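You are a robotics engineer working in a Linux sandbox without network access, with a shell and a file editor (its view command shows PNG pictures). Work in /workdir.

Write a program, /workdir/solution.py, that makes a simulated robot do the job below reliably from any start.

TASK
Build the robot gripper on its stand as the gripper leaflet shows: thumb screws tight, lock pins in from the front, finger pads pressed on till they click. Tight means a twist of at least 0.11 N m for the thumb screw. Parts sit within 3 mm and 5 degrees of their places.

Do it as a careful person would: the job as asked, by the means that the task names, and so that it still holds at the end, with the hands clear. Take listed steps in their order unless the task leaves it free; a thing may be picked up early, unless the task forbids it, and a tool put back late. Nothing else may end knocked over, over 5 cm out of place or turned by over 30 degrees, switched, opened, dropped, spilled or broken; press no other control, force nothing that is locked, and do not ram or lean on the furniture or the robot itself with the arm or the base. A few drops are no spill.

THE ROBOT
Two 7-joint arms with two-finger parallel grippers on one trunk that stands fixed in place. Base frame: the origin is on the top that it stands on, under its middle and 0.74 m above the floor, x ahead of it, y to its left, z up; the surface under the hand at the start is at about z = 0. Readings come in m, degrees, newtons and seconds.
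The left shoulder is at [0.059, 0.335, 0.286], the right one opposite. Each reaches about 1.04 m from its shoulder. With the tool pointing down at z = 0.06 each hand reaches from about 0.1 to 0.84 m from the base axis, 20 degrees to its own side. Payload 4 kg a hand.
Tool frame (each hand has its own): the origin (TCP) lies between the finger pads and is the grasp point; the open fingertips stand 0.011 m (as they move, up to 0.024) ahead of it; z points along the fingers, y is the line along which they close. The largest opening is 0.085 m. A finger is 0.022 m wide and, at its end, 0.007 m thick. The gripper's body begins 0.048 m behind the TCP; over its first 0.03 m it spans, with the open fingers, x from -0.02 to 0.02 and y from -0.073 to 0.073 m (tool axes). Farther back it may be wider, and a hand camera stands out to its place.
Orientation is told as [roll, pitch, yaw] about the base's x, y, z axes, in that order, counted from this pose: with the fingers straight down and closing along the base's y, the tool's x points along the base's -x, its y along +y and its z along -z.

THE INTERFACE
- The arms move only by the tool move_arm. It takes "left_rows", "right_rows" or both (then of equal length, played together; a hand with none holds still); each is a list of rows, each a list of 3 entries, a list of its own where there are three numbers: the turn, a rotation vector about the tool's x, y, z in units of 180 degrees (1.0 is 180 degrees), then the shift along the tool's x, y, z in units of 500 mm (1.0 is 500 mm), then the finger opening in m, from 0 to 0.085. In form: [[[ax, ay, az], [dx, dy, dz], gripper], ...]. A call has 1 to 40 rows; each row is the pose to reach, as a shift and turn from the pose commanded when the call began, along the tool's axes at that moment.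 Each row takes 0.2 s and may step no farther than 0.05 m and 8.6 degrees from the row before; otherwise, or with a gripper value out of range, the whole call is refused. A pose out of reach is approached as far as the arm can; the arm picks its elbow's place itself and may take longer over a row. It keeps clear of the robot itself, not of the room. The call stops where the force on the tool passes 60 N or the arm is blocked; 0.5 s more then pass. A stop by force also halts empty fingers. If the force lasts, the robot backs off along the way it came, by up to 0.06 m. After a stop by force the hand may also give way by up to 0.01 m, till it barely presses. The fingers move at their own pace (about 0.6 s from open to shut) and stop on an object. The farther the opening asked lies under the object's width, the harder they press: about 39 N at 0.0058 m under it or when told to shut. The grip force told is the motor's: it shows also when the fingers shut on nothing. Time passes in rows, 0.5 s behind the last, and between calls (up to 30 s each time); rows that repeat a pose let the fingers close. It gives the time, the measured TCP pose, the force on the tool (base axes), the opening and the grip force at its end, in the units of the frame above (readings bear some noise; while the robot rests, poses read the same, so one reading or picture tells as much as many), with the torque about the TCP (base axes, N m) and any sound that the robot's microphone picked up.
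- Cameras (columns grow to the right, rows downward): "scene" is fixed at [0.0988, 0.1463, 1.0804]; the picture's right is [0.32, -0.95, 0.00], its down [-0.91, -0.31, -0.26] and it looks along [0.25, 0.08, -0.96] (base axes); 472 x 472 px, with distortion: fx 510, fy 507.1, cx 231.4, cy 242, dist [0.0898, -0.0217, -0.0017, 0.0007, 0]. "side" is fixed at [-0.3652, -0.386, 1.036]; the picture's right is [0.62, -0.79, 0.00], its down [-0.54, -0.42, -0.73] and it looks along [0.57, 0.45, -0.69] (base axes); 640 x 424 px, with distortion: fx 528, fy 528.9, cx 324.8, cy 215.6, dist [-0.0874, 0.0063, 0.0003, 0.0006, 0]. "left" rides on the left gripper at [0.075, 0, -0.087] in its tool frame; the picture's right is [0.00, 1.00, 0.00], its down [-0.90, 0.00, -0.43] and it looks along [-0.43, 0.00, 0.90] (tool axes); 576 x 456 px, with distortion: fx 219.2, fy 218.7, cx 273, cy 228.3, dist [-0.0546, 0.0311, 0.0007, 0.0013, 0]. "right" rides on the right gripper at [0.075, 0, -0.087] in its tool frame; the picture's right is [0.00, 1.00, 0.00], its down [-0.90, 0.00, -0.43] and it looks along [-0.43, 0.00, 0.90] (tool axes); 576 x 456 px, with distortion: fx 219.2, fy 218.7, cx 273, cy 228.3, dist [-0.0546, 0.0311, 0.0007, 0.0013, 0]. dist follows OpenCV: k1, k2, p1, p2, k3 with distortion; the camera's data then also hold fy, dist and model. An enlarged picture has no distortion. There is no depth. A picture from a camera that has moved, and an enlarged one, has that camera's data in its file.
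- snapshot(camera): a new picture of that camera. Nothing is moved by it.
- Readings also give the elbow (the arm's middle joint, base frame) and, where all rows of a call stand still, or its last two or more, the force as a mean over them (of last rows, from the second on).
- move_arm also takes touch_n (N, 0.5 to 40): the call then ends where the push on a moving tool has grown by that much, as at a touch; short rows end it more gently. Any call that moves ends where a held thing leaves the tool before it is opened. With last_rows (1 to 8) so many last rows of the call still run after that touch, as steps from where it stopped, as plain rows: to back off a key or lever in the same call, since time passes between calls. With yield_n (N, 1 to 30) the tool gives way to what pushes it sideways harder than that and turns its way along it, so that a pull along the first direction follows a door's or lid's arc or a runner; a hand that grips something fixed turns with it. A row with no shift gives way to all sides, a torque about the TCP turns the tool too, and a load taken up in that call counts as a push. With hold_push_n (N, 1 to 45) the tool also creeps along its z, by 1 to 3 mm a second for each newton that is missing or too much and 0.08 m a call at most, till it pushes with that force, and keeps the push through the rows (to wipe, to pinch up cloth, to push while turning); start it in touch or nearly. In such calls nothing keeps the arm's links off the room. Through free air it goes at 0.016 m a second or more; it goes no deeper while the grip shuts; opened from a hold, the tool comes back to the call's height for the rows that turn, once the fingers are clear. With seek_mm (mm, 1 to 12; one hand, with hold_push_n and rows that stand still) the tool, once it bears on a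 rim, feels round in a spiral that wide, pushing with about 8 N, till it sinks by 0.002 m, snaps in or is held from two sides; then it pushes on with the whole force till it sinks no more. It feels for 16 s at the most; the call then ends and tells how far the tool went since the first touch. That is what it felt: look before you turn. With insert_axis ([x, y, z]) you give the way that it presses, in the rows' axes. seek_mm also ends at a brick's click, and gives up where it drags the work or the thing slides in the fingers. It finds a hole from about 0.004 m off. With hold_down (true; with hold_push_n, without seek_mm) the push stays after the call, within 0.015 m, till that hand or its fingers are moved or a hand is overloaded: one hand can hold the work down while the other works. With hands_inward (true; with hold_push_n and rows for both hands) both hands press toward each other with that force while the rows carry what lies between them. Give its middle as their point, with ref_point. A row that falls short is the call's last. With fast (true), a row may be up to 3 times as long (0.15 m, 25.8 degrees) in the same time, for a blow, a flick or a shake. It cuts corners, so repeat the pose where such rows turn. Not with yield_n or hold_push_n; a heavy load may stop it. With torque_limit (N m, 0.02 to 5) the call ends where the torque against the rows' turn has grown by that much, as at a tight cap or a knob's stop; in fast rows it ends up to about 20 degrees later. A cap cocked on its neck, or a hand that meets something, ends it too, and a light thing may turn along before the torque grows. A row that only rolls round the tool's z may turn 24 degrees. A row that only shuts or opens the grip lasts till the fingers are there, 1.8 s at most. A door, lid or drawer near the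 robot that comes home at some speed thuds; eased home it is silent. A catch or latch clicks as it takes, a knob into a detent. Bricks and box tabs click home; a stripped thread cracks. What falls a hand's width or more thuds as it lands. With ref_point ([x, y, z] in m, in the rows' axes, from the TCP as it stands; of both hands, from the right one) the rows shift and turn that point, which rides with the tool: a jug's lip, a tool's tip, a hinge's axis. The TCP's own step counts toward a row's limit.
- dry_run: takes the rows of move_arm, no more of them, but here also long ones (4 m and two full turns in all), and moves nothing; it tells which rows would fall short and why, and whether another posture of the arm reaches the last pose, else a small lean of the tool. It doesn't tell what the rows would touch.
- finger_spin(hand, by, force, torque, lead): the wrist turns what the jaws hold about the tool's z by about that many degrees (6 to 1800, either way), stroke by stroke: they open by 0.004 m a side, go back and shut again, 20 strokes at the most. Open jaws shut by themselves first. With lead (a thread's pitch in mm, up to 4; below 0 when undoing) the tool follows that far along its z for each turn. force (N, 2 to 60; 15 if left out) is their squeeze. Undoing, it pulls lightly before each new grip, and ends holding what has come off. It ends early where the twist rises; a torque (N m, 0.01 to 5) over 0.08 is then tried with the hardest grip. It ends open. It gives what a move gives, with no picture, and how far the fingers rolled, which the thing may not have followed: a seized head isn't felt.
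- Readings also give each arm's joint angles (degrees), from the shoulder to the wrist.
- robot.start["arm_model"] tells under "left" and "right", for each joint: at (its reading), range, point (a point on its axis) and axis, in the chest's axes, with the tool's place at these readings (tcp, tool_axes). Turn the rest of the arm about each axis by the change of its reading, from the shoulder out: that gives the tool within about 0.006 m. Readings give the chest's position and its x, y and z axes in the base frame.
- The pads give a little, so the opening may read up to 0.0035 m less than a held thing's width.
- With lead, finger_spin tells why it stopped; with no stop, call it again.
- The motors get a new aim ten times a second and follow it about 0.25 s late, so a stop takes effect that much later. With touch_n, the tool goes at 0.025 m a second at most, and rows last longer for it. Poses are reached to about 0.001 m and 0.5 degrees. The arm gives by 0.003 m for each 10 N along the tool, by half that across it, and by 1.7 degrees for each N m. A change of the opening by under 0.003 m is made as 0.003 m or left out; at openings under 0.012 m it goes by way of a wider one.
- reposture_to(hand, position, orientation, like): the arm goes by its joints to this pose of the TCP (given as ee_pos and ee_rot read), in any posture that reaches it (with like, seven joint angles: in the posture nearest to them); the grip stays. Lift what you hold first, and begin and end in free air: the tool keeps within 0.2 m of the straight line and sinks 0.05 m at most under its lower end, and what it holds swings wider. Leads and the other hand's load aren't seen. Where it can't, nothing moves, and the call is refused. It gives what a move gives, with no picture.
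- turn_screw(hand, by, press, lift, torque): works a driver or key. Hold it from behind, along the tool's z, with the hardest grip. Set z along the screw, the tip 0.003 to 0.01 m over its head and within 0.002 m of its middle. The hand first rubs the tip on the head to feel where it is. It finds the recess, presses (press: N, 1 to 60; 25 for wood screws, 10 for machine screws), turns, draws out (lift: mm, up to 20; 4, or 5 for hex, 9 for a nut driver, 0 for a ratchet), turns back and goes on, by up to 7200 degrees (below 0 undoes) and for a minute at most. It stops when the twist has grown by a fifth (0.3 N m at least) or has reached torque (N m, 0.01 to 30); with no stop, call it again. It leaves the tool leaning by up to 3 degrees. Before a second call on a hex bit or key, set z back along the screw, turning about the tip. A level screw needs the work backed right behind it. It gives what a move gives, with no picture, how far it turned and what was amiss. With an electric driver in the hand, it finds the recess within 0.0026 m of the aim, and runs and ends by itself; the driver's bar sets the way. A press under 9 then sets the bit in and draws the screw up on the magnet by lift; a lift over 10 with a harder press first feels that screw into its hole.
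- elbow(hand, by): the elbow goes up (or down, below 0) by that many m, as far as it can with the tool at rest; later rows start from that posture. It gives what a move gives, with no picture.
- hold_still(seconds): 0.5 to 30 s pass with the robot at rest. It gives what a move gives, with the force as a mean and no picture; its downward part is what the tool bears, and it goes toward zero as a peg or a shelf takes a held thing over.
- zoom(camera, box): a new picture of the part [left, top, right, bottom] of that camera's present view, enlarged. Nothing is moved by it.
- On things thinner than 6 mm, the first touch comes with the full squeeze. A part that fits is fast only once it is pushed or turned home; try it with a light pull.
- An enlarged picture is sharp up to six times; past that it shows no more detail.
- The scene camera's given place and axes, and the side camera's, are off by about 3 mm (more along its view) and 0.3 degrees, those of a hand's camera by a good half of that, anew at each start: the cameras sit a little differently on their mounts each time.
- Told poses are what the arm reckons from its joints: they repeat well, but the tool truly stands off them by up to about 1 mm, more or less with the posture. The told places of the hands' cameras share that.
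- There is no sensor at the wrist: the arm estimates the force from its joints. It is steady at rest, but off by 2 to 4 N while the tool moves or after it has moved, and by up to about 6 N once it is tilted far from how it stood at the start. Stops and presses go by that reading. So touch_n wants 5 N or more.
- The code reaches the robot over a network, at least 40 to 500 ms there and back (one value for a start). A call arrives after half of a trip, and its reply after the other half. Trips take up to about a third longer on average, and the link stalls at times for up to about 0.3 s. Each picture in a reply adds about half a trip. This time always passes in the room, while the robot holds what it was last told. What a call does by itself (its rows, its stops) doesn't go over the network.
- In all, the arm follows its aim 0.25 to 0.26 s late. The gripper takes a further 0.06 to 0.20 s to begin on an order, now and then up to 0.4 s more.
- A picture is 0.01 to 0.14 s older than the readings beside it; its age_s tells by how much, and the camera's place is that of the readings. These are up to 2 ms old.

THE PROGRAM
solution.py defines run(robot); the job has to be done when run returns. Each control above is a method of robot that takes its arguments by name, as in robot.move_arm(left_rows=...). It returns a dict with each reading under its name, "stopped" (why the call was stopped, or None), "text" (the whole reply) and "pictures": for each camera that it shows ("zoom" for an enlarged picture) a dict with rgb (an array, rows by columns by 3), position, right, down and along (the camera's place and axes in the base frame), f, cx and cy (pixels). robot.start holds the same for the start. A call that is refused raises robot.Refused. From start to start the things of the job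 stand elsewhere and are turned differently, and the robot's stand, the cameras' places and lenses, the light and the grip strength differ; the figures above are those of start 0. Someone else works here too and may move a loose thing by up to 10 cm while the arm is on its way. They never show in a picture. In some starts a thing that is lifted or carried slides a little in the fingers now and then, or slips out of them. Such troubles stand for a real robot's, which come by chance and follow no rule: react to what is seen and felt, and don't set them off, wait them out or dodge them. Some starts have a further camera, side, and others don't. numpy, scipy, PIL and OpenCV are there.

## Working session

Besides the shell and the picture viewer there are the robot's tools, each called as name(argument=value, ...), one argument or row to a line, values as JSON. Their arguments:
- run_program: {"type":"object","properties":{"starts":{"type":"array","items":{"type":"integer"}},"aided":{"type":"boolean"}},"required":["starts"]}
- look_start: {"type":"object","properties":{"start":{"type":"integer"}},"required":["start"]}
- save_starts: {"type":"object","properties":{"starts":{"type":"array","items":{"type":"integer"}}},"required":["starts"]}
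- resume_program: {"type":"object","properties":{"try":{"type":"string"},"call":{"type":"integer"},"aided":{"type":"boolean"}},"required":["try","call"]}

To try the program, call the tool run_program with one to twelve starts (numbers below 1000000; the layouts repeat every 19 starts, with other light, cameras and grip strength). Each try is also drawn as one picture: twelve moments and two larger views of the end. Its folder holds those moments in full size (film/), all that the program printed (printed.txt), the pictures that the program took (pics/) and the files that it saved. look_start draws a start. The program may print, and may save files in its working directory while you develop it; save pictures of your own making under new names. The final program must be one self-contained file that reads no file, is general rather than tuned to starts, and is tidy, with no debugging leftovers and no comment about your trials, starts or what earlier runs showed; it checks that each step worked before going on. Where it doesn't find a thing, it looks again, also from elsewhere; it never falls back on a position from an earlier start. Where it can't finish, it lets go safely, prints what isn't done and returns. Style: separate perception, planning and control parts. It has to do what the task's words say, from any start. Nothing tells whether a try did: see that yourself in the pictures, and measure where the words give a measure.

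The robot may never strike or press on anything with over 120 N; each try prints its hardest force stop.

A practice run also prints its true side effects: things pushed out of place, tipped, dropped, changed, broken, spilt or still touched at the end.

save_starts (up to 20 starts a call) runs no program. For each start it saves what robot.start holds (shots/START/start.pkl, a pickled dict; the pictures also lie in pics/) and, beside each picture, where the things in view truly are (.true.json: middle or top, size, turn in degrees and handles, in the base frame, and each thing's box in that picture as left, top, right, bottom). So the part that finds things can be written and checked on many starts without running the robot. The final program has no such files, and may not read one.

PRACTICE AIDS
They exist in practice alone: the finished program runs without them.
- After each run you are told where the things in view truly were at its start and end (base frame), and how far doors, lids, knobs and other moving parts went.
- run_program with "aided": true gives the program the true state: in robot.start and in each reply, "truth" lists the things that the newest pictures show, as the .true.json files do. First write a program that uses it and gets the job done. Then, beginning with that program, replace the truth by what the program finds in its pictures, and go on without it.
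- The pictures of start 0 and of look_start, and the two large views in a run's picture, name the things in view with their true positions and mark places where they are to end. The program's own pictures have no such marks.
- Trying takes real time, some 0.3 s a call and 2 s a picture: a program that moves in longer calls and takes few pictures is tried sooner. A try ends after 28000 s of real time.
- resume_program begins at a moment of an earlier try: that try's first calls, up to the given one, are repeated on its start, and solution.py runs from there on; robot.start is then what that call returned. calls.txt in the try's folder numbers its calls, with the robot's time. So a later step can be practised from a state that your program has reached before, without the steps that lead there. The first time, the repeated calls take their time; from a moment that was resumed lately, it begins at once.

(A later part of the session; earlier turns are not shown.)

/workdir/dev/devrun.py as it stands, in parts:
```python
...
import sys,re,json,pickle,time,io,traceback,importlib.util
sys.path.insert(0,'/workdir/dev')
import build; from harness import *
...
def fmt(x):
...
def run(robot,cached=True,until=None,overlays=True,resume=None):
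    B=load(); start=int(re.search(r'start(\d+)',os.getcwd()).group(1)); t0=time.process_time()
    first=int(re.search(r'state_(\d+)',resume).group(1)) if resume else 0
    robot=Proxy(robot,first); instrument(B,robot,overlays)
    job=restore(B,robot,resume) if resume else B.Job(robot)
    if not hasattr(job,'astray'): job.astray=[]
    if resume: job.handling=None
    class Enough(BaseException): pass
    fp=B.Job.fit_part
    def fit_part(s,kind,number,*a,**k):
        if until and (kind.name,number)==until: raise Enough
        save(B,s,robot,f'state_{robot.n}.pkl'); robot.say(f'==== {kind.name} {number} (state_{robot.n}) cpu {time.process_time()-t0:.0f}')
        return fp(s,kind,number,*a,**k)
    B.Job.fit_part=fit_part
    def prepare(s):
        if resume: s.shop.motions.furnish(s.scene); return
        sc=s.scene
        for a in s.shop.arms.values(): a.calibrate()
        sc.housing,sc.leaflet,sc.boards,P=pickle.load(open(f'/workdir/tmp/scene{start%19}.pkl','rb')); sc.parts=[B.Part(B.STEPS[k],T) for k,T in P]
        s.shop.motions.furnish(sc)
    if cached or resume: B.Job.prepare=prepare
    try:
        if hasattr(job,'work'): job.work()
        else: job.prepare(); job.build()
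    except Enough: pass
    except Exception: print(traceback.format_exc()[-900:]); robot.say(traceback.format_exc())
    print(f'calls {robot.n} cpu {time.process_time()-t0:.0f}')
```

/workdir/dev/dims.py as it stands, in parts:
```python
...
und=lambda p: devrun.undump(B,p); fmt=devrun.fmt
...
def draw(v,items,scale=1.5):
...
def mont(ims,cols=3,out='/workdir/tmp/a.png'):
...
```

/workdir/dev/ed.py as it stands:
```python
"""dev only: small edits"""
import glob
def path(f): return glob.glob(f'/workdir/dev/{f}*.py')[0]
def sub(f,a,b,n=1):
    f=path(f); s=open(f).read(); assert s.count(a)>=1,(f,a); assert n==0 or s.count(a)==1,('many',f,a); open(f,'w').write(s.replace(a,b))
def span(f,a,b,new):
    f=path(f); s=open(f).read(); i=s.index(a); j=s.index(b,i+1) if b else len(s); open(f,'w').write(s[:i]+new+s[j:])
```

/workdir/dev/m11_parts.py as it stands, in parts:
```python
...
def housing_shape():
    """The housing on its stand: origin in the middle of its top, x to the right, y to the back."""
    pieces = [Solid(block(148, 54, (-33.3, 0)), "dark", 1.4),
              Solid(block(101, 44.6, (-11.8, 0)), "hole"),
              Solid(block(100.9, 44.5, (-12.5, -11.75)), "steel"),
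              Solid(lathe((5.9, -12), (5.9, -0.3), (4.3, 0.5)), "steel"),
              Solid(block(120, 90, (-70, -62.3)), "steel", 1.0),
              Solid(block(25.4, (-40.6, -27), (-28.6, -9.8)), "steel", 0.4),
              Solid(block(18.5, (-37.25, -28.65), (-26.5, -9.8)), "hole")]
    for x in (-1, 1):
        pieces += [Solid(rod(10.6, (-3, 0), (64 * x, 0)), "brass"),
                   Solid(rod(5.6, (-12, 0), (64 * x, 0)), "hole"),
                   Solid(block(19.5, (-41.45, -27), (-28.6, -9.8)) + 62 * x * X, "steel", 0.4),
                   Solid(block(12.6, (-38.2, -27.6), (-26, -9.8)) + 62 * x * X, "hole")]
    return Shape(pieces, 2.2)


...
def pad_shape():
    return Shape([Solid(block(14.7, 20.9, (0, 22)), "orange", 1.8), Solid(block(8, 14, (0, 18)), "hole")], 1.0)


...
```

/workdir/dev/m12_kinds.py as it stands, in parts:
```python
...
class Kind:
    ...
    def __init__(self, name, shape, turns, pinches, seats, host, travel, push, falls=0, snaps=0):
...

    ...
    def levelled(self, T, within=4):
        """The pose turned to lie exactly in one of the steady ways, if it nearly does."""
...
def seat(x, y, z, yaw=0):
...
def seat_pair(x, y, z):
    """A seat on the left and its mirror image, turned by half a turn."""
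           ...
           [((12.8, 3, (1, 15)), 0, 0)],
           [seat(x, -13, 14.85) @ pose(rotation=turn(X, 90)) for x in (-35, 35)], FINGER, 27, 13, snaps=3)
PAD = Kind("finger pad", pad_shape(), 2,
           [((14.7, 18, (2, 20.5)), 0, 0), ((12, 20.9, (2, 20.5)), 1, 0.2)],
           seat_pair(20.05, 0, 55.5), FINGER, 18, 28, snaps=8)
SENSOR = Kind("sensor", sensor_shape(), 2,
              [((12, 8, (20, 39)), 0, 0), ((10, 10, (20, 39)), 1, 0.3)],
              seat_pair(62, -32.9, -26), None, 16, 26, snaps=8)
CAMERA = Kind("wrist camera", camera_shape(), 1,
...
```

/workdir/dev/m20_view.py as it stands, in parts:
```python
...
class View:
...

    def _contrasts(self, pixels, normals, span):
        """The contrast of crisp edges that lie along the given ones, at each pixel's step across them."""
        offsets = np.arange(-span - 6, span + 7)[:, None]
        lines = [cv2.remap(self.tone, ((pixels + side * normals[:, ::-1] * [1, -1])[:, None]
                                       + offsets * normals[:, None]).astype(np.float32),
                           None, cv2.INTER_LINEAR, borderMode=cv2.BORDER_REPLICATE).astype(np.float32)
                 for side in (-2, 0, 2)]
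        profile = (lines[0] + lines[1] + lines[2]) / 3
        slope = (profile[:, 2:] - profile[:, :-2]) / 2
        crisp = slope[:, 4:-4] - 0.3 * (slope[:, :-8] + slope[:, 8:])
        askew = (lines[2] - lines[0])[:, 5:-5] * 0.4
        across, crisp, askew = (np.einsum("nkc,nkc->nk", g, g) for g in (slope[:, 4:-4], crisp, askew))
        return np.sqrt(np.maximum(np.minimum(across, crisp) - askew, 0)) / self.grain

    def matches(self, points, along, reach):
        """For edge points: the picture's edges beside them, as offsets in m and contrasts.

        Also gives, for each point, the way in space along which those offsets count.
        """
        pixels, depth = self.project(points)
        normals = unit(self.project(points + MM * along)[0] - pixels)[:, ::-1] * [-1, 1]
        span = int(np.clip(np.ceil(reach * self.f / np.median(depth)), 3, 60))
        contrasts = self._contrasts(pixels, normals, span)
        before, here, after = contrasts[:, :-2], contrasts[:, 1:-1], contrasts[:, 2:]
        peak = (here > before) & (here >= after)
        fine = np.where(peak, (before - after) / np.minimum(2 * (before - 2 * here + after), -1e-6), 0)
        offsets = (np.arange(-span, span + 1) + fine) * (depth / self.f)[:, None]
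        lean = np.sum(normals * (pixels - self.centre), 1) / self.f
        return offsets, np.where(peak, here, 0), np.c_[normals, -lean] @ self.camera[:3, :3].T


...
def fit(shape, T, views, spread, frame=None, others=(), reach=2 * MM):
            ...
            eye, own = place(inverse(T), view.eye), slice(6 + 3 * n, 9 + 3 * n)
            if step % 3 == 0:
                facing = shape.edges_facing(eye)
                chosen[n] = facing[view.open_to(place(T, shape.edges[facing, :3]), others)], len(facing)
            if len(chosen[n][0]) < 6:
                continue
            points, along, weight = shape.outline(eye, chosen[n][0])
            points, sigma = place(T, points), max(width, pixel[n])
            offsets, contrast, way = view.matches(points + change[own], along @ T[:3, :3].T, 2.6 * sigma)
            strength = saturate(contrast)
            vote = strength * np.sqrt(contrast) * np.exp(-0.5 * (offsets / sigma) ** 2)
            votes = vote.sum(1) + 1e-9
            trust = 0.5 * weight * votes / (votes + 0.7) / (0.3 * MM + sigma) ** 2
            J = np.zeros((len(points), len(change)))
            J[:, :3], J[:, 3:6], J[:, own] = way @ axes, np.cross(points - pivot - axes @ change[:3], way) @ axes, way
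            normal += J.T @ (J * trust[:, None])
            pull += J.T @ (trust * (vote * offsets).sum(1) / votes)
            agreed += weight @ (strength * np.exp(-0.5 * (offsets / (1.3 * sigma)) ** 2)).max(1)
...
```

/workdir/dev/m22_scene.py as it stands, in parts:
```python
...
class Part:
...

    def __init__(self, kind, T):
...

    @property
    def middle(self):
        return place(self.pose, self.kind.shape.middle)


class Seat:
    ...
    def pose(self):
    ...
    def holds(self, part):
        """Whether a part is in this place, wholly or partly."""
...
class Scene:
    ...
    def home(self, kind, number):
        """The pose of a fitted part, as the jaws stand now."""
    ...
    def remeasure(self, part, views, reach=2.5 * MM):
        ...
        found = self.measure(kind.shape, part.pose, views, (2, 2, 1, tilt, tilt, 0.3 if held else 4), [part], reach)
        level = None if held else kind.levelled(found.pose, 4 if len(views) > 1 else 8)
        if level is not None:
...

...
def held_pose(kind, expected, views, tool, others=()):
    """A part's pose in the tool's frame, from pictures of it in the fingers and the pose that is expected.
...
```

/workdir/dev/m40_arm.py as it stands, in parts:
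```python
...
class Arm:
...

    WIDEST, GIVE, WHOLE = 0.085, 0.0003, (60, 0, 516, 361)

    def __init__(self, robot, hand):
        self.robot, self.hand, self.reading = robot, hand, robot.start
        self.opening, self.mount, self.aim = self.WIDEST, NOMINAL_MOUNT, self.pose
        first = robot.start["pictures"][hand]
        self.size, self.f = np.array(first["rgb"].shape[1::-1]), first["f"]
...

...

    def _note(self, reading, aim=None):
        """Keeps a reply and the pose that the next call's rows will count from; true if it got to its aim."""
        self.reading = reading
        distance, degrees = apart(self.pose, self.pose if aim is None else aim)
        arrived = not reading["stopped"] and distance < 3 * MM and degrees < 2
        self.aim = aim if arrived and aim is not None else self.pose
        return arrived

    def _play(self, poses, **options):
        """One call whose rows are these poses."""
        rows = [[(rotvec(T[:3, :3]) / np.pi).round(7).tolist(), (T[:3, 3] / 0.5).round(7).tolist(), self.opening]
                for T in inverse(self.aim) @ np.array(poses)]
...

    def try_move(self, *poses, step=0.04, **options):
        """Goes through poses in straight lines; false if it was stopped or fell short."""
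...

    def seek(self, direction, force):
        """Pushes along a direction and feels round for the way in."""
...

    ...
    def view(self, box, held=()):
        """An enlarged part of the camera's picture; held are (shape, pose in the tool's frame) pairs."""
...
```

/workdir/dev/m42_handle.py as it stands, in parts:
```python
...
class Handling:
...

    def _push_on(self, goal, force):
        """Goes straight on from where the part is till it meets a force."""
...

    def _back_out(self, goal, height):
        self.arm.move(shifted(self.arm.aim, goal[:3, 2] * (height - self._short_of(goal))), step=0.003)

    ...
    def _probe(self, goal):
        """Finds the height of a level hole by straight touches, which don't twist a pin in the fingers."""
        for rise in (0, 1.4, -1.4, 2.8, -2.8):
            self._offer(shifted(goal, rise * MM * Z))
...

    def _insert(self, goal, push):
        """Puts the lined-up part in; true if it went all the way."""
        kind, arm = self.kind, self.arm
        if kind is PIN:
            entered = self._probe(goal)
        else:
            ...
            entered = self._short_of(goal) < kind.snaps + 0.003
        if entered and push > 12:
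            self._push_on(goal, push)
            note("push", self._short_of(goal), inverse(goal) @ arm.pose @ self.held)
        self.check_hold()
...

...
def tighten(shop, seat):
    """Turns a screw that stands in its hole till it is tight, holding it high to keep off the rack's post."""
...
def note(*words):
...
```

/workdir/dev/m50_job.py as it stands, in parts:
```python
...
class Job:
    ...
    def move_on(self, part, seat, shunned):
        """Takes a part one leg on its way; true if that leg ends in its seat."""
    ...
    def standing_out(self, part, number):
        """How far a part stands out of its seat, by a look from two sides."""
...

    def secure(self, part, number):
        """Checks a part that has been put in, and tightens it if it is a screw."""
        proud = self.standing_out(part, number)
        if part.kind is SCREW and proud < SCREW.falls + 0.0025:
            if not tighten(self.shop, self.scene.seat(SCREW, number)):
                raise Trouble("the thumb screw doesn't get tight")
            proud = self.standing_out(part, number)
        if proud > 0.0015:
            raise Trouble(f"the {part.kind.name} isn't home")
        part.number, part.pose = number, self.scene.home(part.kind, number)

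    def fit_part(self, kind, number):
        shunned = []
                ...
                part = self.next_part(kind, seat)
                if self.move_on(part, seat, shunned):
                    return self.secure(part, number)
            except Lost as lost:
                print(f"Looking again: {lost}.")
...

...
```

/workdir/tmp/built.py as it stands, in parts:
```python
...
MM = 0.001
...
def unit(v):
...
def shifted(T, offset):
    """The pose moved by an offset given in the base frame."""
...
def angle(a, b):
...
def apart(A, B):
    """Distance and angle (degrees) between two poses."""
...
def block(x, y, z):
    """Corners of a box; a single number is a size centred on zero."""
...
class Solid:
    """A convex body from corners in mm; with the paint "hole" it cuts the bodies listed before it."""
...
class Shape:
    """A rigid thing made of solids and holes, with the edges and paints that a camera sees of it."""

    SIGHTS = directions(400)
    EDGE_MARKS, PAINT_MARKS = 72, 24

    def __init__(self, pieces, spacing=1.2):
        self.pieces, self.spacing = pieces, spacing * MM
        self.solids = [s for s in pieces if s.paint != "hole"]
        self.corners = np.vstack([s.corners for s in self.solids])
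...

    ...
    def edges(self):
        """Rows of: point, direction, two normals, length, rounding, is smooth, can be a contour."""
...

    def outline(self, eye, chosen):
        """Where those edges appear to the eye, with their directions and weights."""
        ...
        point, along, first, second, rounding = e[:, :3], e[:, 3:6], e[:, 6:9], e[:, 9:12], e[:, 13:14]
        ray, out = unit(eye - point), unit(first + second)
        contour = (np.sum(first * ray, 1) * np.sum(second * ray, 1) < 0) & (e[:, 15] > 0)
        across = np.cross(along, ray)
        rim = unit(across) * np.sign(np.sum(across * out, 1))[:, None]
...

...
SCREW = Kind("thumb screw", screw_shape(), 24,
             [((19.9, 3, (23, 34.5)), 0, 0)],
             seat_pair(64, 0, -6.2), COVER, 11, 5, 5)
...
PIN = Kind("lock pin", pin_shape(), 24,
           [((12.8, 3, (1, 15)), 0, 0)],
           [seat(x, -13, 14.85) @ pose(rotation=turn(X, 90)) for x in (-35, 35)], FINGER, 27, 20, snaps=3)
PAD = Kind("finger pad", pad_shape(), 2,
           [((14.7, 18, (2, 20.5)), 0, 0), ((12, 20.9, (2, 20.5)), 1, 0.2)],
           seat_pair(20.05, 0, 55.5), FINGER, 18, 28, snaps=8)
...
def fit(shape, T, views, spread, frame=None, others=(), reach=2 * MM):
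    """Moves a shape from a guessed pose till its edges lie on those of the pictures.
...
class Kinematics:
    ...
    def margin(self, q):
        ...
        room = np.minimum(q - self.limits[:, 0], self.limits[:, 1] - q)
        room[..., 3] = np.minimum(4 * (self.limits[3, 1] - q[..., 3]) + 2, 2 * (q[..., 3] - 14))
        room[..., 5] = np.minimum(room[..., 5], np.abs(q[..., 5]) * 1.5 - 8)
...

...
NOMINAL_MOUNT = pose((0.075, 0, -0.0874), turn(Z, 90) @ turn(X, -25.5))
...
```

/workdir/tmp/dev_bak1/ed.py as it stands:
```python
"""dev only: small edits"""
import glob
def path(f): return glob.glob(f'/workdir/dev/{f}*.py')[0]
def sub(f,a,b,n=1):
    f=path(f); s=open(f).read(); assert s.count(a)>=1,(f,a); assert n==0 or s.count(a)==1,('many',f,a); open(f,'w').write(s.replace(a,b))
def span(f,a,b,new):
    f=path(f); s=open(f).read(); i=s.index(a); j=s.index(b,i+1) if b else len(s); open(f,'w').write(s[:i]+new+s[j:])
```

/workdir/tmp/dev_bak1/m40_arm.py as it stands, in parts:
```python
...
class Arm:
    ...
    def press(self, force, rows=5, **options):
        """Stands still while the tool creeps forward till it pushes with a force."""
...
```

View /workdir/tmp/a.png

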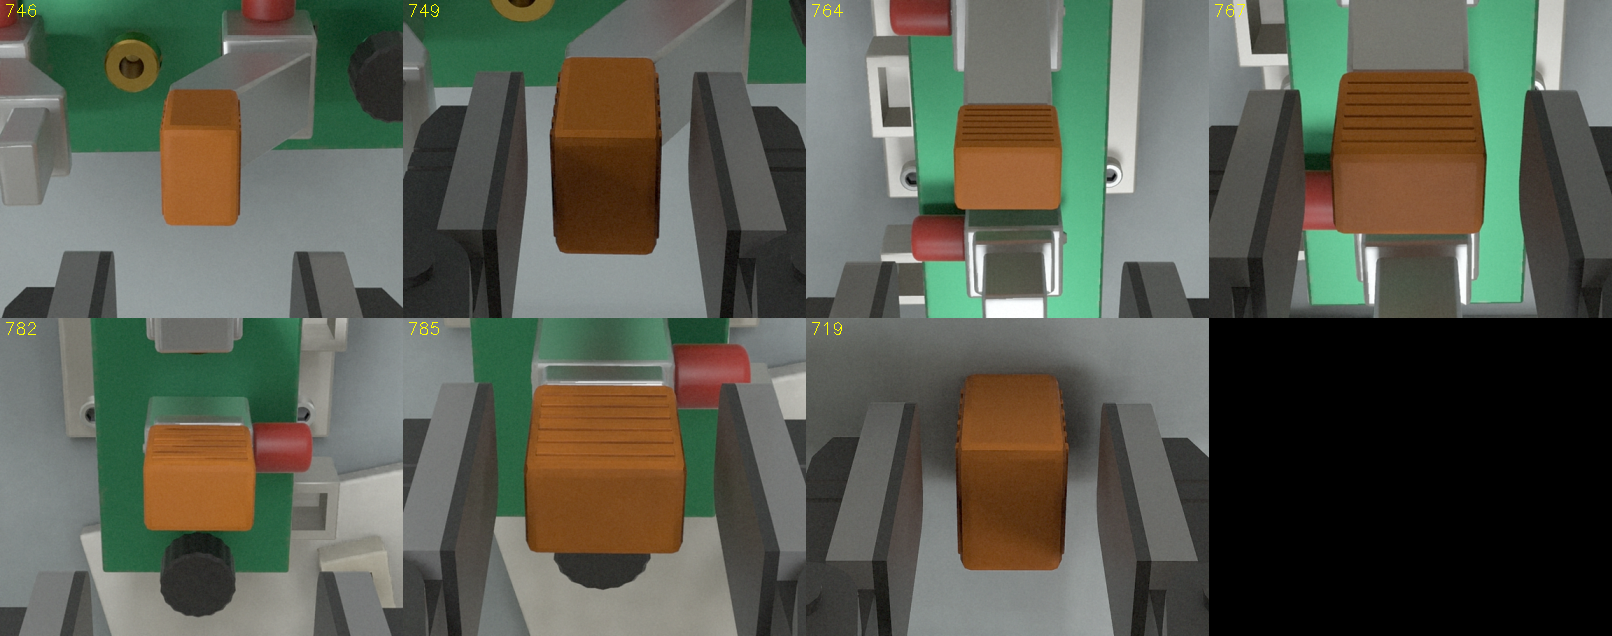

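```bash
cd /workdir; cat > tmp/e1.py <<'EOF'
import sys; sys.path.insert(0,'/workdir/dev')
from ed import *
sub('m10','''    """A rigid thing made of solids and holes, with the edges and paints that a camera sees of it."""
''','''    """A rigid thing made of solids and holes, with the edges and paints that a camera sees of it.

    A ribbed thing shows lines that aren't its edges, so its contour counts only where the colour changes.
    """
''')
sub('m10','''    def __init__(self, pieces, spacing=1.2):
        self.pieces, self.spacing = pieces, spacing * MM
''','''    def __init__(self, pieces, spacing=1.2, ribbed=False):
        self.pieces, self.spacing, self.ribbed = pieces, spacing * MM, ribbed
''')
sub('m10','''    def outline(self, eye, chosen):''','''    def on_contour(self, eye, chosen):
        e = self.edges[chosen]
        first, second = (np.sum(e[:, k:k + 3] * (eye - e[:, :3]), 1) for k in (6, 9))
        return (first * second < 0) & (e[:, 15] > 0)

    def outline(self, eye, chosen):''')
sub('m10','''        ray, out = unit(eye - point), unit(first + second)
        contour = (np.sum(first * ray, 1) * np.sum(second * ray, 1) < 0) & (e[:, 15] > 0)
''','''        ray, out, contour = unit(eye - point), unit(first + second), self.on_contour(eye, chosen)
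''')
sub('m11','''Solid(block(8, 14, (0, 18)), "hole")], 1.0)''','''Solid(block(8, 14, (0, 18)), "hole")], 1.0, True)''')
sub('m20','''    def _contrasts(self, pixels, normals, span):
        """The contrast of crisp edges that lie along the given ones, at each pixel's step across them."""
''','''    def _contrasts(self, pixels, normals, span, coloured):
        """The contrast of crisp edges that lie along the given ones, at each pixel's step across them.

        coloured marks those that have to part two colours.
        """
''')
sub('m20','''        return np.sqrt(np.maximum(np.minimum(across, crisp) - askew, 0)) / self.grain

    def matches(self, points, along, reach):''','''        contrasts = np.sqrt(np.maximum(np.minimum(across, crisp) - askew, 0)) / self.grain
        if np.any(coloured):
            colour = unit(profile[coloured])
            contrasts[coloured] *= np.linalg.norm(colour[:, 10:] - colour[:, :-10], axis=2) > 0.12
        return contrasts

    def matches(self, points, along, reach, coloured=False):''')
sub('m20','self._contrasts(pixels, normals, span)','self._contrasts(pixels, normals, span, coloured)')
sub('m20','''            offsets, contrast, way = view.matches(points + change[own], along @ T[:3, :3].T, 2.6 * sigma)
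''','''            offsets, contrast, way = view.matches(points + change[own], along @ T[:3, :3].T, 2.6 * sigma,
                                                  shape.ribbed and shape.on_contour(eye, chosen[n][0]))
''')
sub('m22','kind.levelled(found.pose, 4 if len(views) > 1 else 8)','kind.levelled(found.pose, 9)')
sub('m30','2 * (q[..., 3] - 14))','q[..., 3] - 22)')
span('m40','    @property\n    def clicked','    def _play(','''    def _note(self, reading, aim=None):
        """Keeps a reply and the pose that the next call's rows will count from; true if it got to its aim."""
        self.reading = reading
        self.snaps += "snap" in reading["text"] or "click" in reading["text"]
        followed = aim is not None and not reading["stopped"] and "out of reach" not in reading["text"]
        distance, degrees = apart(self.pose, aim if followed else self.pose)
        arrived = followed and distance < 3 * MM and degrees < 2
        self.aim = aim if arrived or (followed and np.linalg.norm(self.force) > 5) else self.pose
        return arrived

''')
sub('m40','''        self.opening, self.mount, self.aim = self.WIDEST, NOMINAL_MOUNT, self.pose
''','''        self.opening, self.mount, self.aim, self.snaps = self.WIDEST, NOMINAL_MOUNT, self.pose, 0
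''')
sub('m40','''    def seek(self''','''    def press(self, direction, force):
        """Pushes along a direction by short stretches till something snaps or the force is reached; then eases off."""
        snaps, start = self.snaps, self.aim
        for n in range(1, 16):
            self.try_move(shifted(start, n * 0.003 * direction), step=0.0008)
            note("press", (self.pose[:3, 3] - start[:3, 3]) @ direction, -self.force @ direction, self.snaps)
            if self.snaps > snaps or -self.force @ direction > force or self.reading["stopped"]:
                break
        lag = (self.aim[:3, 3] - self.pose[:3, 3]) @ direction
        self.try_move(shifted(self.aim, -lag * direction), step=0.002)

    def seek(self''')
sub('m40','WIDEST, GIVE, WHOLE = 0.085, 0.0003, (60','WIDEST, WHOLE = 0.085, (60')
span('m42','    def _push_on(','    def _back_out','')
sub('m42','''        kind, arm = self.kind, self.arm
        if kind is PIN:
            entered''','''        kind, arm, snaps = self.kind, self.arm, self.arm.snaps
        if kind is PIN:
            entered''')
sub('m42','''        if entered and push > 12:
            self._push_on(goal, push)
''','''        if entered and push > 8 and arm.snaps == snaps:
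            arm.press(-goal[:3, 2], push)
''')
sub('m42','(0, 1.4, -1.4, 2.8, -2.8)','(0, -1.4, 1.4, -2.8, 2.8)')
sub('m12','FINGER, 27, 13, snaps=3)','FINGER, 27, 9, snaps=3)')
sub('m12','FINGER, 18, 28, snaps=8)','FINGER, 18, 32, snaps=3)')
sub('m12','None, 16, 26, snaps=8)','None, 16, 32, snaps=4)',0)
sub('m50','''                if self.move_on(part, seat, shunned):
                    return self.secure(part, number)
''','''                if (seat.holds(part) and self.secure(part, number)) or (
                        self.move_on(part, seat, shunned) and self.secure(part, number)):
                    return
''')
span('m50','    def secure(','    def fit_part','''    def secure(self, part, number):
        """Checks a part that has been put in, and tightens it if it is a screw; true if it is home."""
        proud = self.standing_out(part, number)
        if part.kind is SCREW and proud < SCREW.falls + 0.0025:
            if not tighten(self.shop, self.scene.seat(SCREW, number)):
                return False
            proud = self.standing_out(part, number)
        if proud < 0.0015:
            part.number, part.pose = number, self.scene.home(part.kind, number)
        return proud < 0.0015

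''')
s=open('/workdir/dev/devrun.py').read()
s=s.replace("    if resume: job.handling=None\n","    if resume:\n        job.handling=None\n        for a in job.shop.arms.values(): a.snaps=0\n")
open('/workdir/dev/devrun.py','w').write(s)
EOF
python tmp/e1.py; cat > tmp/t1.py <<'EOF'
import sys; sys.path.insert(0,'/workdir/dev')
from dims import *
fs=sorted(glob.glob('/workdir/runs/023_start0/dump/*_pad.pkl'))
ims=[]
for f in fs[:12]:
    d=und(f); tag=f.split('/')[-1]
    if 'held' in tag:
        r=held_pose(d['kind'],d['expected'],d['views'],d['tool'],*d['args']); print(tag,None if r is None else fmt(r)); 
        if r is not None: ims.append(draw(d['views'][-1],[(PAD.shape,d['tool']@r)],.55))
    else:
        s=fit(d['shape'],d['T'],d['views'],d['args'][0],None,d['others'],2.5*MM); print(tag,round(s.edges,2),fmt(s.pose),round(angle(s.pose[:3,2],Z),1)); ims.append(draw(d['views'][-1],[(PAD.shape,s.pose)],.55))
mont(ims,5)
EOF
python tmp/t1.py
```

```text
Traceback (most recent call last):
  File "/workdir/tmp/t1.py", line 11, in <module>
    s=fit(d['shape'],d['T'],d['views'],d['args'][0],None,d['others'],2.5*MM); print(tag,round(s.edges,2),fmt(s.pose),round(angle(s.pose[:3,2],Z),1)); ims.append(draw(d['views'][-1],[(PAD.shape,s.pose)],.55))
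  File "/workdir/tmp/built.py", line 686, in fit
    shape.ribbed and shape.on_contour(eye, chosen[n][0]))
    ^^^^^^^^^^^^
AttributeError: 'Shape' object has no attribute 'ribbed'
```

resume_program(
  try="019_start0",
  call=401,
)

```text
start 0: the program ran to its end; ended at 2192 s after 555 calls; force stops 0; side effects: none; picture: runs/024_start0/film.png
truly, at the start (base frame, m): jaw rack middle [0.533, 0.571, 0.018], turned 80.0 degrees; gripper finger middle [0.327, 0.562, 0.042], turned -77.0 degrees; lock pin middle [0.209, 0.519, 0.026], turned -77.0 degrees; jaw sensor middle [0.299, 0.375, 0.033], turned -77.0 degrees; jaw rack middle [0.29, 0.257, 0.019], turned 115.0 degrees; gripper finger middle [0.415, 0.092, 0.042], turned 45.0 degrees; lock pin middle [0.309, 0.07, 0.026], turned -91.0 degrees; jaw sensor middle [0.363, -0.092, 0.033], turned -91.0 degrees; jaw pinion middle [0.228, 0.676, 0.012], turned -72.0 degrees; gripper cover middle [0.428, -0.043, 0.019], turned -91.0 degrees; wrist camera middle [0.223, -0.012, 0.01], turned 179.0 degrees; finger pad middle [0.232, 0.372, 0.019], turned -77.0 degrees; thumb screw middle [0.288, 0.426, 0.027], turned 103.0 degrees; finger pad middle [0.302, -0.098, 0.019], turned 65.0 degrees; thumb screw middle [0.364, -0.04, 0.027], turned 89.0 degrees; right parts board middle [0.36, -0.01, 0.018], turned -91.0 degrees
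truly, at the end (base frame, m): gripper finger middle [0.359, 0.233, 0.109], turned 90.0 degrees; lock pin middle [0.352, 0.227, 0.085], turned -90.0 degrees; jaw sensor middle [0.476, 0.442, 0.005], turned 0.0 degrees; gripper finger middle [0.358, 0.29, 0.109], turned -92.0 degrees; lock pin middle [0.351, 0.295, 0.085], turned -90.0 degrees; jaw sensor middle [0.363, -0.092, 0.033], turned -91.0 degrees; jaw pinion middle [0.358, 0.26, 0.07], turned -178.0 degrees; gripper cover middle [0.358, 0.261, 0.073], turned -90.0 degrees; wrist camera middle [0.223, -0.012, 0.01], turned 179.0 degrees; finger pad middle [0.358, 0.28, 0.136], turned -93.0 degrees; thumb screw middle [0.358, 0.324, 0.081], turned -69.0 degrees; finger pad middle [0.359, 0.243, 0.136], turned -90.0 degrees; thumb screw middle [0.358, 0.196, 0.081], turned 68.0 degrees; gripper leaflet middle [0.648, 0.273, 0.133], turned -94.0 degrees; left parts board middle [0.277, 0.454, 0.018], turned -77.0 degrees
Trying again: the left hand didn't get where it should (None).
Trying again: the sensor doesn't go in.
Looking again: the sensor didn't stay where it was laid.
Traceback (most recent call last):
  File "/workdir/dev/devrun.py", line 119, in run
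    else: job.prepare(); job.build()
                         ~~~~~~~~~^^
  File "/workdir/runs/024_start0/built.py", line 2518, in build
    self.fit_part(kind, number)
    ~~~~~~~~~~~~~^^^^^^^^^^^^^^
  File "/workdir/dev/devrun.py", line 108, in fit_part
    return fp(s,kind,number,*a,**k)
  File "/workdir/runs/024_start0/built.py", line 2495, in fit_part
    raise Unfinished(f"the {kind.name} couldn't be fitted")
built.Unfinished: the sensor couldn't be fitted

calls 956 cpu 63
```

```bash
cd /workdir; W=200 dev/lg 024_start0 | head -120
```

```text
==== lock pin 0 (state_401) cpu 0
== plan lock pin right w=12.8 tilt 15>15 to=seat grip <0.00 -20.04 19.58 | -80.2 80.2 61.5> 0.8s
  * touch -0.0006742 <0.26 0.44 -0.67 | -0.0 0.1 -0.1>
  * press 0.001565 6.29 0
  * press 0.001663 8.487 0
  * press 0.001862 12.17 0
  * push -0.002479 <-0.18 0.23 -2.48 | -0.0 0.1 -0.1>
  . held None
  * end -0.002479 <-0.18 0.23 -2.48 | -0.0 0.1 -0.1>
  * misfit <-0.83 -0.07 -0.98 | 0.2 -1.1 -0.0>
  * closed 0.0007401
==== lock pin 1 (state_448) cpu 5
== plan lock pin left w=12.8 tilt 15>0 to=seat grip <0.00 -20.01 18.00 | -69.3 -69.3 -69.3> 0.7s
#469 reposture_to REFUSED it found no way there; nothing moved {'position': [0.293, 0.226, 0.22], 'orientation': [0.002, 0.003, 0.044], 'like': [-55.48, 11.252, -87.594, 123.329, 13.454, 56.923, 140.4
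  * touch -0.0006995 <-0.15 0.23 -0.70 | -0.2 0.2 -0.0>
  * press 0.001141 3.109 0
  * press 0.001441 8.919 0
  * press 0.001741 14.84 0
  * push -0.002229 <-0.36 0.29 -2.23 | 0.0 0.2 -0.0>
  * end -0.002357 <-0.36 0.22 -2.36 | -0.0 0.2 -0.0>
  * misfit <-0.61 -0.02 -1.55 | 0.1 -0.3 -0.0>
  * closed 0.0006057
==== finger pad 0 (state_496) cpu 11
== plan finger pad left w=14.7 tilt 15>15 to=seat grip <0.00 -5.03 30.03 | -119.3 119.3 15.7> 2.9s
  * touch 0.0009173 <-0.44 -0.16 0.92 | 0.1 0.2 0.3>
  * press -0.00151 13 0
  * press -0.0007093 17.71 1
  * push -0.000282 <-0.10 -0.04 -0.28 | 0.1 0.3 0.3>
  * end -0.0002582 <-0.10 -0.08 -0.26 | 0.0 0.3 0.3>
  * misfit <-0.22 0.23 0.45 | 0.2 -0.2 -2.9>
  * closed 0.0003243
==== finger pad 1 (state_534) cpu 17
== plan finger pad left w=14.7 tilt 0>0 to=seat grip <0.00 0.00 29.98 | 127.3 127.3 0.0> 0.6s
#555 move l n15 d21.0 g0 touch=6 > 358.3 243.9 157.1 | 1.3 0.1 -179.9 F 0.9 -1.5 3.2 w14.9  STOP row 15 touch
  * touch 0.00146 <-0.24 -0.36 1.46 | -0.0 0.1 0.2>
  * press 0.0004007 9.375 1
  * press 0.0006058 16.4 1
  * press 0.001403 21.51 2
  * push 0.0003476 <0.23 0.24 0.35 | -0.0 0.1 0.2>
  * end 0.0003447 <0.24 0.21 0.34 | -0.0 0.1 0.2>
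  * misfit <2.01 -0.57 0.21 | -0.0 1.7 0.0>
  * closed 0.0003227
==== sensor 0 (state_573) cpu 21
== plan sensor left w=12.0 tilt 1>0 to=seat grip <0.00 10.00 50.50 | 127.3 -127.3 0.0> 2.2s
#596 move l n13 d19.0 g0 touch=6 > 314.9 322.6 94.7 | 0.1 0.1 -179.9 F 2.2 -2.3 2.4 w12.0  STOP row 13 touch
  * touch -3.276e-05 <-0.27 -0.01 -0.03 | 0.1 0.3 -0.2>
  * press 0.0002 10.8 2
  * press 0.0002 19 2
  * press 0.0004 27.7 2
  * press 0.0013 32.5 2
  * push -0.001016 <-0.39 -0.49 -1.02 | 0.0 0.2 -0.2>
  . held <0.04 0.10 -1.39 | 0.2 -5.8 0.1> True
  * end -0.0003609 <-0.33 4.64 -0.36 | 5.8 -0.0 -0.4>
  * misfit <-0.12 -0.03 1.55 | 0.1 0.2 -0.7>
  * misfit <0.01 0.15 2.07 | 0.6 0.2 -0.7>
== plan sensor left w=12.0 tilt 1>0 to=seat grip <0.00 10.00 45.50 | 127.3 -127.3 0.0> 0.7s
#646 move l n13 d19.0 g0 touch=6 > 313.6 322.8 105.8 | -0.3 0.5 -179.7 F -1.5 -1.3 2.4 w12.0  STOP row 4 touch
  * touch 0.01606 <0.04 1.23 16.06 | 0.1 -0.1 -0.2>
#647 move l n5 d0.0 g0 hold_=8 seek_=2 > 313.3 322.2 90.4 | -0.3 0.4 -179.1 F -1.5 -1.4 3.2 w12.0  the left: [-0.0006, -0.0006, -0.0154] STOP row 5 sank/held
  * seek 0.0006453 <-0.45 1.61 0.65 | 0.2 -0.1 0.4>
  * press 0.0001 10.7 2
  * press 0.0002 19.2 2
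  * press 0.0004 27.8 2
  * press 0.0008 32.7 2
  * push 0.0001804 <-0.17 0.85 0.18 | 0.0 -0.1 0.3>
  * end 5.489e-05 <-0.16 0.89 0.05 | 0.3 -0.1 0.3>
  * misfit <-0.32 0.09 1.64 | 0.0 0.1 -0.8>
  * misfit <-0.28 0.10 2.07 | 0.2 -0.0 -0.5>
== plan sensor left w=12.0 tilt 0>0 to=seat grip <0.00 10.00 45.50 | 127.3 -127.3 0.0> 0.4s
#697 move l n13 d19.0 g0 touch=6 > 314.0 323.2 106.3 | 0.0 0.2 180.0 F -1.1 -1.5 1.0 w12.0  STOP row 3 touch
  * touch 0.01645 <0.45 0.67 16.45 | 0.2 -0.0 -0.1>
#698 move l n5 d0.0 g0 hold_=8 seek_=2 > 313.0 321.6 90.8 | -0.7 0.4 -179.9 F -1.6 2.3 1.5 w12.0  the left: [-0.0003, -0.0011, 0.0001] STOP row 5 sank/held
  * seek 0.0009824 <-0.57 1.49 0.98 | 0.0 -0.7 0.0>
  * press 0.0002 9.497 2
  * press 0.0003001 17.79 2
  * press 0.0004001 26.39 2
  * press 0.000799 31.09 2
  * press 0.002798 36.89 2
  * push -0.001359 <-0.49 -0.25 -1.36 | -0.3 -0.8 0.0>
  . held <-0.25 0.02 -1.77 | 0.0 -5.7 0.0> True
  * end -0.0004279 <-0.49 4.64 -0.43 | 5.5 -0.8 0.0>
  * misfit <-0.04 0.04 1.92 | 0.3 0.5 -0.5>
  * misfit <0.02 0.30 1.84 | 0.3 0.5 0.2>
== plan sensor left w=12.0 tilt 1>0 to=seat grip <0.00 10.00 45.50 | 127.3 -127.3 0.0> 0.7s
#748 move l n13 d19.0 g0 touch=6 > 313.5 322.9 106.0 | -0.2 0.3 -179.4 F -0.7 -1.3 0.9 w12.0  STOP row 3 touch
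  * touch 0.01607 <0.18 1.26 16.07 | 0.1 -0.2 0.1>
#749 move l n5 d0.0 g0 hold_=8 seek_=2 > 312.9 322.3 90.7 | -0.2 0.5 -179.4 F -0.5 0.0 2.3 w12.0  the left: [-0.0008, -0.0005, -0.0153] STOP row 5 sank/held
  * seek 0.0008037 <-0.41 1.70 0.80 | -0.1 -0.2 0.1>
  * press 0.0001001 10.2 2
  * press 0.0003001 18.8 2
  * press 0.0004001 27.1 2
  * press 0.0009999 31.8 2
  * press 0.002699 35.8 2
  * push -0.001459 <-0.63 0.44 -1.46 | -0.3 -0.3 0.1>
  . held <0.12 0.02 -1.71 | 0.0 -5.7 0.1> True
  * end -0.0005699 <-0.65 4.94 -0.57 | 5.4 -0.3 0.1>
  * misfit <-0.02 -0.11 1.73 | 0.4 0.5 -0.5>
  * misfit <0.01 0.12 1.91 | 0.4 0.5 0.3>
== plan sensor left w=12.0 tilt 1>0 to=seat grip <0.00 10.00 45.50 | 127.3 -127.3 0.0> 0.7s
#799 move l n13 d19.0 g0 touch=6 > 314.5 323.0 105.6 | 0.0 -0.3 -179.7 F -2.3 -0.9 0.9 w12.0  STOP row 4 touch
  * touch 0.01602 <0.54 0.91 16.02 | 0.4 -0.0 0.0>
#800 move l n5 d0.0 g0 hold_=8 seek_=2 > 312.4 321.8 90.0 | -0.6 1.5 -179.7 F 1.8 -1.2 2.9 w12.0  the left: [-0.002, -0.001, -0.0156] STOP row 5 sank/held
  * seek 0.000746 <-0.17 1.58 0.75 | -1.4 -0.6 0.1>
  * press 0.0002 10.5 2
  * press 0.0003 19.1 2
  * press 0.0005 27.4 2
  * press 0.0008003 32.9 2
  * push 0.000423 <-0.27 0.77 0.42 | -1.8 -0.6 0.1>
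  . held <0.82 0.00 -0.95 | 0.0 -6.0 0.0> True
  * end 0.0004759 <-0.26 4.77 0.48 | 4.2 -0.6 0.1>
  * misfit <-0.08 -0.03 2.01 | 0.1 0.5 -0.8>
  * misfit <-0.01 0.22 2.01 | 0.3 0.4 -0.3>
== plan sensor left w=12.0 tilt 1>0 to=seat grip <0.00 10.00 45.50 | 127.3 -127.3 0.0> 0.7s
#849 move l n13 d19.0 g0 touch=6 > 313.0 322.4 106.4 | 0.0 0.2 -179.7 F -1.1 0.4 1.6 w12.0  STOP row 4 touch
  * touch 0.01665 <0.19 1.02 16.65 | 0.3 -0.0 0.2>
#850 move l n5 d0.0 g0 hold_=8 seek_=2 > 312.4 322.1 91.4 | 0.0 0.0 -179.9 F -0.6 -0.9 2.3 w12.0  the left: [-0.0004, -0.0001, -0.015] STOP row 5 sank/held
  * seek 0.001616 <-0.15 1.78 1.62 | 0.5 -0.0 -0.0>
  * press 0.0002 10.3 2
  * press 0.0003 18.9 2
  * press 0.0005 27.2 2
```

```bash
cd /workdir; FIT=1 dev/lg 024_start0 '==== sensor 0' 'touch 0.01606' | cut -c1-150; ls runs/024_start0/ov | awk -F_ '$1>573 && $1<625' | tr '\n' ' '; dev/ov 024_start0 573 612 4 0.68
```

```text
==== sensor 0 (state_573) cpu 21
== plan sensor left w=12.0 tilt 1>0 to=seat grip <0.00 10.00 50.50 | 127.3 -127.3 0.0> 2.2s
  . sensor n=1 e=0.81 p=1.00 s=0.82 by <-0.29 0.53 0.07 | 0.0 0.0 -0.0>
  . sensor n=2 e=0.83 p=1.00 s=0.82 by <-0.13 -0.23 -0.22 | 0.1 0.1 -0.0>
  . sensor n=3 e=0.82 p=1.00 s=0.82 by <-0.14 0.07 0.26 | 0.0 0.1 -0.0>
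  . held <-0.22 -0.01 -0.06 | -0.1 0.0 0.0>
  . held <-0.09 0.00 0.01 | -0.1 0.0 0.0>
  . housing n=1 e=0.77 p=1.00 s=0.10 by <-0.28 0.75 0.10 | 0.0 -0.0 0.1>
  . held <-0.10 -0.01 -0.00 | 0.0 -0.1 -0.0>
  . housing n=2 e=0.76 p=1.00 s=0.09 by <-0.16 0.01 0.08 | 0.0 -0.0 0.2>
#596 move l n13 d19.0 g0 touch=6 > 314.9 322.6 94.7 | 0.1 0.1 -179.9 F 2.2 -2.3 2.4 w12.0  STOP row 13 touch
  * touch -3.276e-05 <-0.27 -0.01 -0.03 | 0.1 0.3 -0.2>
  * press 0.0002 10.8 2
  * press 0.0002 19 2
  * press 0.0004 27.7 2
  * press 0.0013 32.5 2
  * push -0.001016 <-0.39 -0.49 -1.02 | 0.0 0.2 -0.2>
  . held <0.04 0.10 -1.39 | 0.2 -5.8 0.1> True
  * end -0.0003609 <-0.33 4.64 -0.36 | 5.8 -0.0 -0.4>
  . housing n=1 e=0.70 p=0.91 s=0.44 by <-0.32 1.26 -0.86 | -0.0 0.1 0.1>
  . housing n=1 e=0.75 p=0.78 s=0.44 by <0.69 0.66 -0.22 | -0.1 -0.0 -0.1>
  * misfit <-0.12 -0.03 1.55 | 0.1 0.2 -0.7>
  . housing n=1 e=0.71 p=1.00 s=0.44 by <-0.90 0.65 -0.01 | -0.1 0.1 0.1>
  . housing n=1 e=0.75 p=0.90 s=0.49 by <0.10 0.26 -0.47 | -0.1 -0.0 -0.2>
  * misfit <0.01 0.15 2.07 | 0.6 0.2 -0.7>
== plan sensor left w=12.0 tilt 1>0 to=seat grip <0.00 10.00 45.50 | 127.3 -127.3 0.0> 0.7s
  . sensor n=1 e=0.82 p=0.93 s=0.65 by <-0.31 -0.11 -0.11 | -1.2 0.1 1.0>
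  . sensor n=1 e=0.82 p=0.93 s=0.65 by <0.08 0.15 -0.09 | -0.0 0.0 0.6>
  . sensor n=2 e=0.86 p=0.93 s=0.66 by <-0.14 -1.21 -0.31 | -1.7 0.3 -0.1>
  . sensor n=2 e=0.81 p=0.93 s=0.65 by <0.08 0.35 -0.34 | -0.0 0.0 0.2>
  . sensor n=3 e=0.84 p=0.93 s=0.71 by <-0.04 -1.33 -0.29 | -1.6 0.1 -0.4>
  . sensor n=3 e=0.79 p=0.93 s=0.65 by <0.11 0.78 -0.69 | -0.0 0.0 0.4>
  . held <0.16 0.11 0.08 | -0.1 -0.2 0.1>
  . held <0.08 0.05 0.05 | -0.1 -0.1 0.0>
  . housing n=1 e=0.77 p=1.00 s=0.10 by <-0.36 1.02 0.09 | -0.0 -0.0 0.2>
  . held <0.01 -0.01 0.03 | 0.0 -0.1 -0.0>
  . housing n=2 e=0.78 p=1.00 s=0.09 by <-0.22 0.01 0.19 | 0.0 -0.0 0.2>
#646 move l n13 d19.0 g0 touch=6 > 313.6 322.8 105.8 | -0.3 0.5 -179.7 F -1.5 -1.3 2.4 w12.0  STOP row 4 touch
0577_sensor.jpg 0579_sensor.jpg 0582_sensor.jpg 0586_held.jpg 0590_held.jpg 0591_housing.jpg 0593_held.jpg 0594_housing.jpg 0602_held.jpg 0611_housing.jpg 0611_misfit.jpg 0615_housing.jpg 0615_misfit.jpg 0620_housing.jpg 0620_misfit.jpg 
```

View /workdir/tmp/a.png

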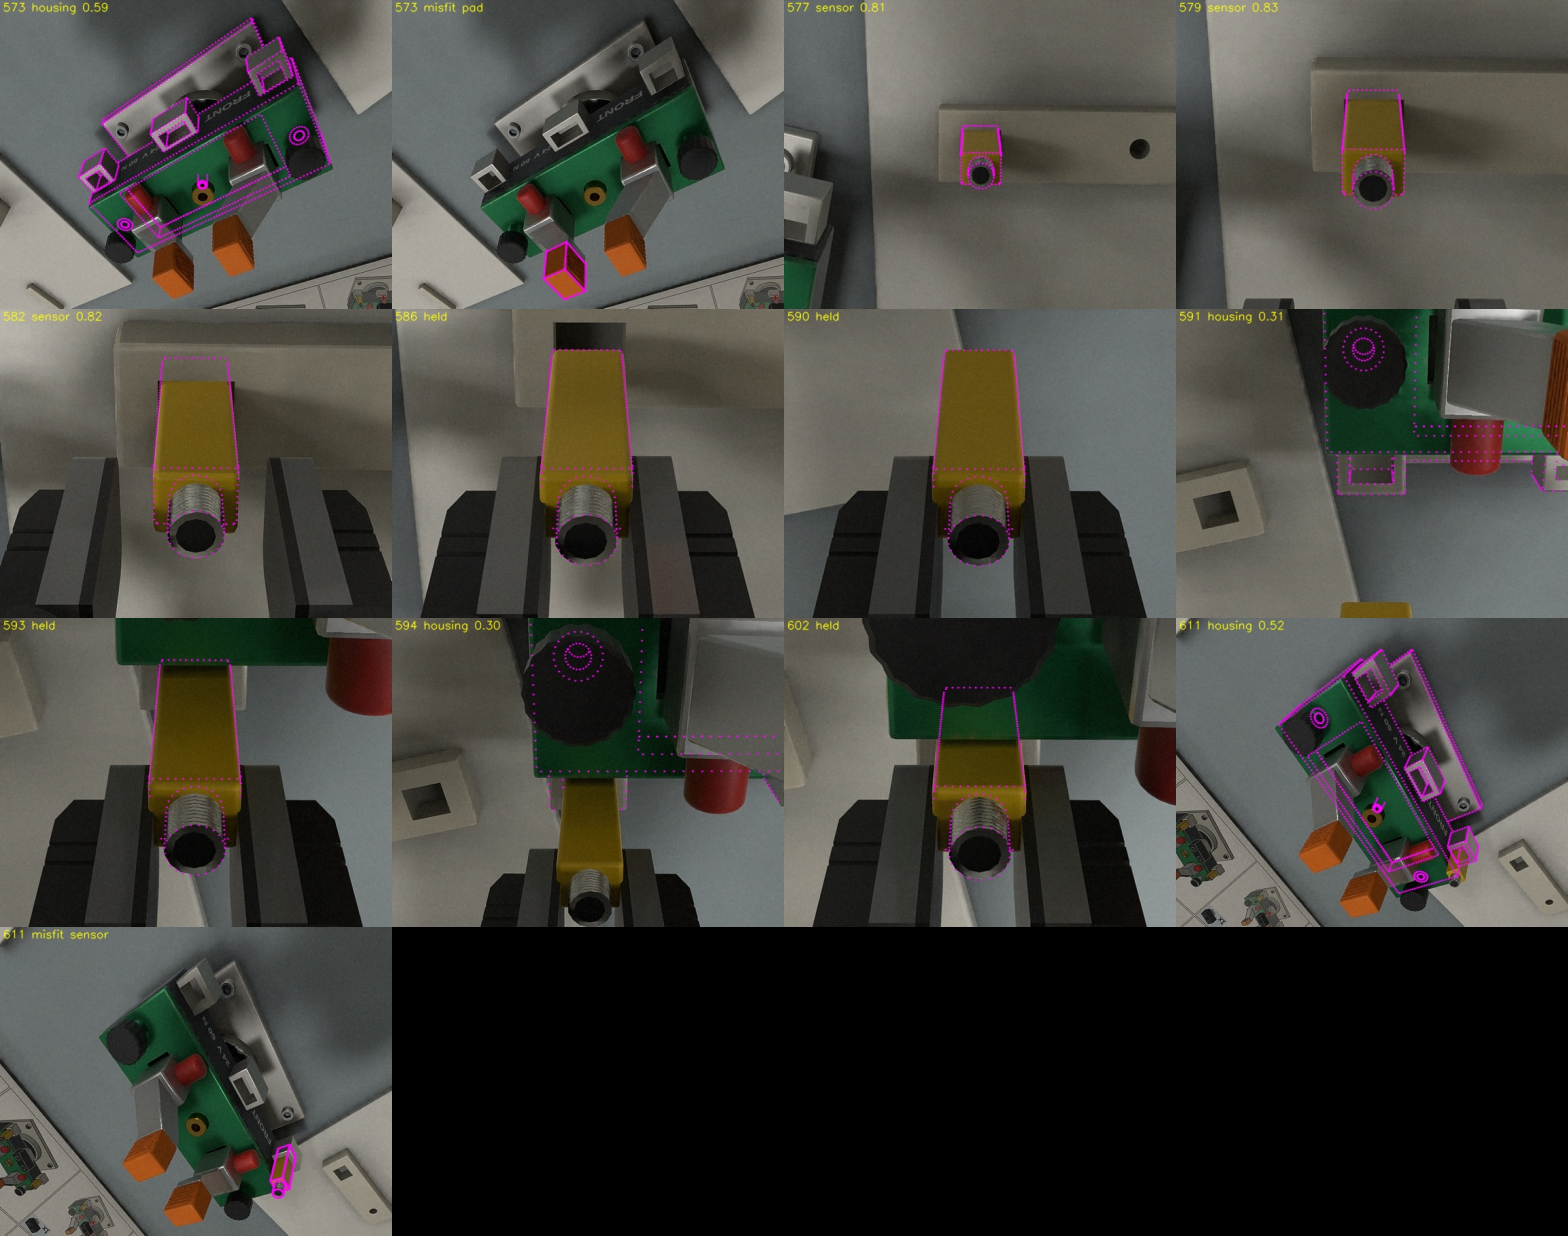

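```bash
cd /workdir; grep -n -B7 '^!!' runs/024_start0/log.txt | cut -c1-220 | grep -v zoom | head -60; python - <<'EOF'
import sys; sys.path.insert(0,'/workdir/dev')
from ed import *
sub('m12','seat_pair(62, -32.9, -26), None, 16, 32, snaps=4)','seat_pair(62, -32.9, -24.7), None, 15, 8)')
sub('m12','None, 16, 32, snaps=4)','None, 16, 8)')
sub('m11','(-38.2, -27.6), (-26, -9.8))','(-38.2, -27.6), (-25, -9.8))')
EOF
dev/sol "resume='/workdir/runs/024_start0/state_573.pkl'"
```

```text
748-#891 move l n3 d106.7 g0  > 314.9 321.8 219.7 | -0.2 -3.4 -179.5 F 0.9 0.5 -0.1 w12.0  
749-#892 repo l   > 314.3 322.4 220.4 | 0.1 0.0 180.0 F 0.2 1.2 1.0 w12.0 q=[3, -1, 2, 125, 0, 56, -1] 
751-  . held <0.08 0.06 0.05 | 0.1 -0.1 0.0>
753-  . housing n=1 e=0.75 p=1.00 s=0.10 by <-0.53 0.93 0.14 | -0.0 -0.0 0.1>
754-#895 move l n3 d108.2 g0  > 312.3 322.9 118.6 | 0.1 0.6 -179.6 F -5.0 -0.4 20.5 w12.0  
755:!! Trying again: the left hand didn't get where it should (None).
--
824-  . held <2.06 -0.04 -0.57 | -0.1 -13.1 0.0> True
825-  * end 0.003672 <0.18 -7.99 3.67 | -13.0 -0.0 -0.4>
826-#940 move l n7 d18.3 g0  > 315.8 322.5 106.1 | 0.0 -0.2 -0.2 F 1.9 -2.3 -0.6 w12.0  
827-#941 move l n3 d113.4 g0  > 315.1 322.9 220.2 | 0.0 -0.2 -0.2 F 1.7 -1.1 -1.2 w12.0  
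829-  . held <-0.73 0.03 1.15 | 0.0 -27.9 0.0> True
830:!! Trying again: the sensor doesn't go in.
--
844-#953 move l n3 d20.0 g23  > 476.7 425.2 59.2 | -0.1 40.6 -90.1 F -0.5 0.6 0.9 w22.8  
845-#954 move l n2 d40.0 g23  > 476.6 399.5 89.0 | -0.1 40.7 -90.1 F -1.4 0.2 -1.2 w22.8  
847-#956 move l n4 d131.0 g23  > 476.0 399.4 220.2 | -0.1 40.6 -90.1 F 0.6 -0.1 1.8 w22.8  
848-  . sensor n=2 e=0.26 p=0.58 s=1.00 by <0.09 -0.66 -0.04 | -0.1 -0.2 1.0>
849-  . sensor n=2 e=0.26 p=0.58 s=1.00 by <0.27 0.49 -0.18 | -0.0 0.0 1.1>
850:!! Looking again: the sensor didn't stay where it was laid.
```

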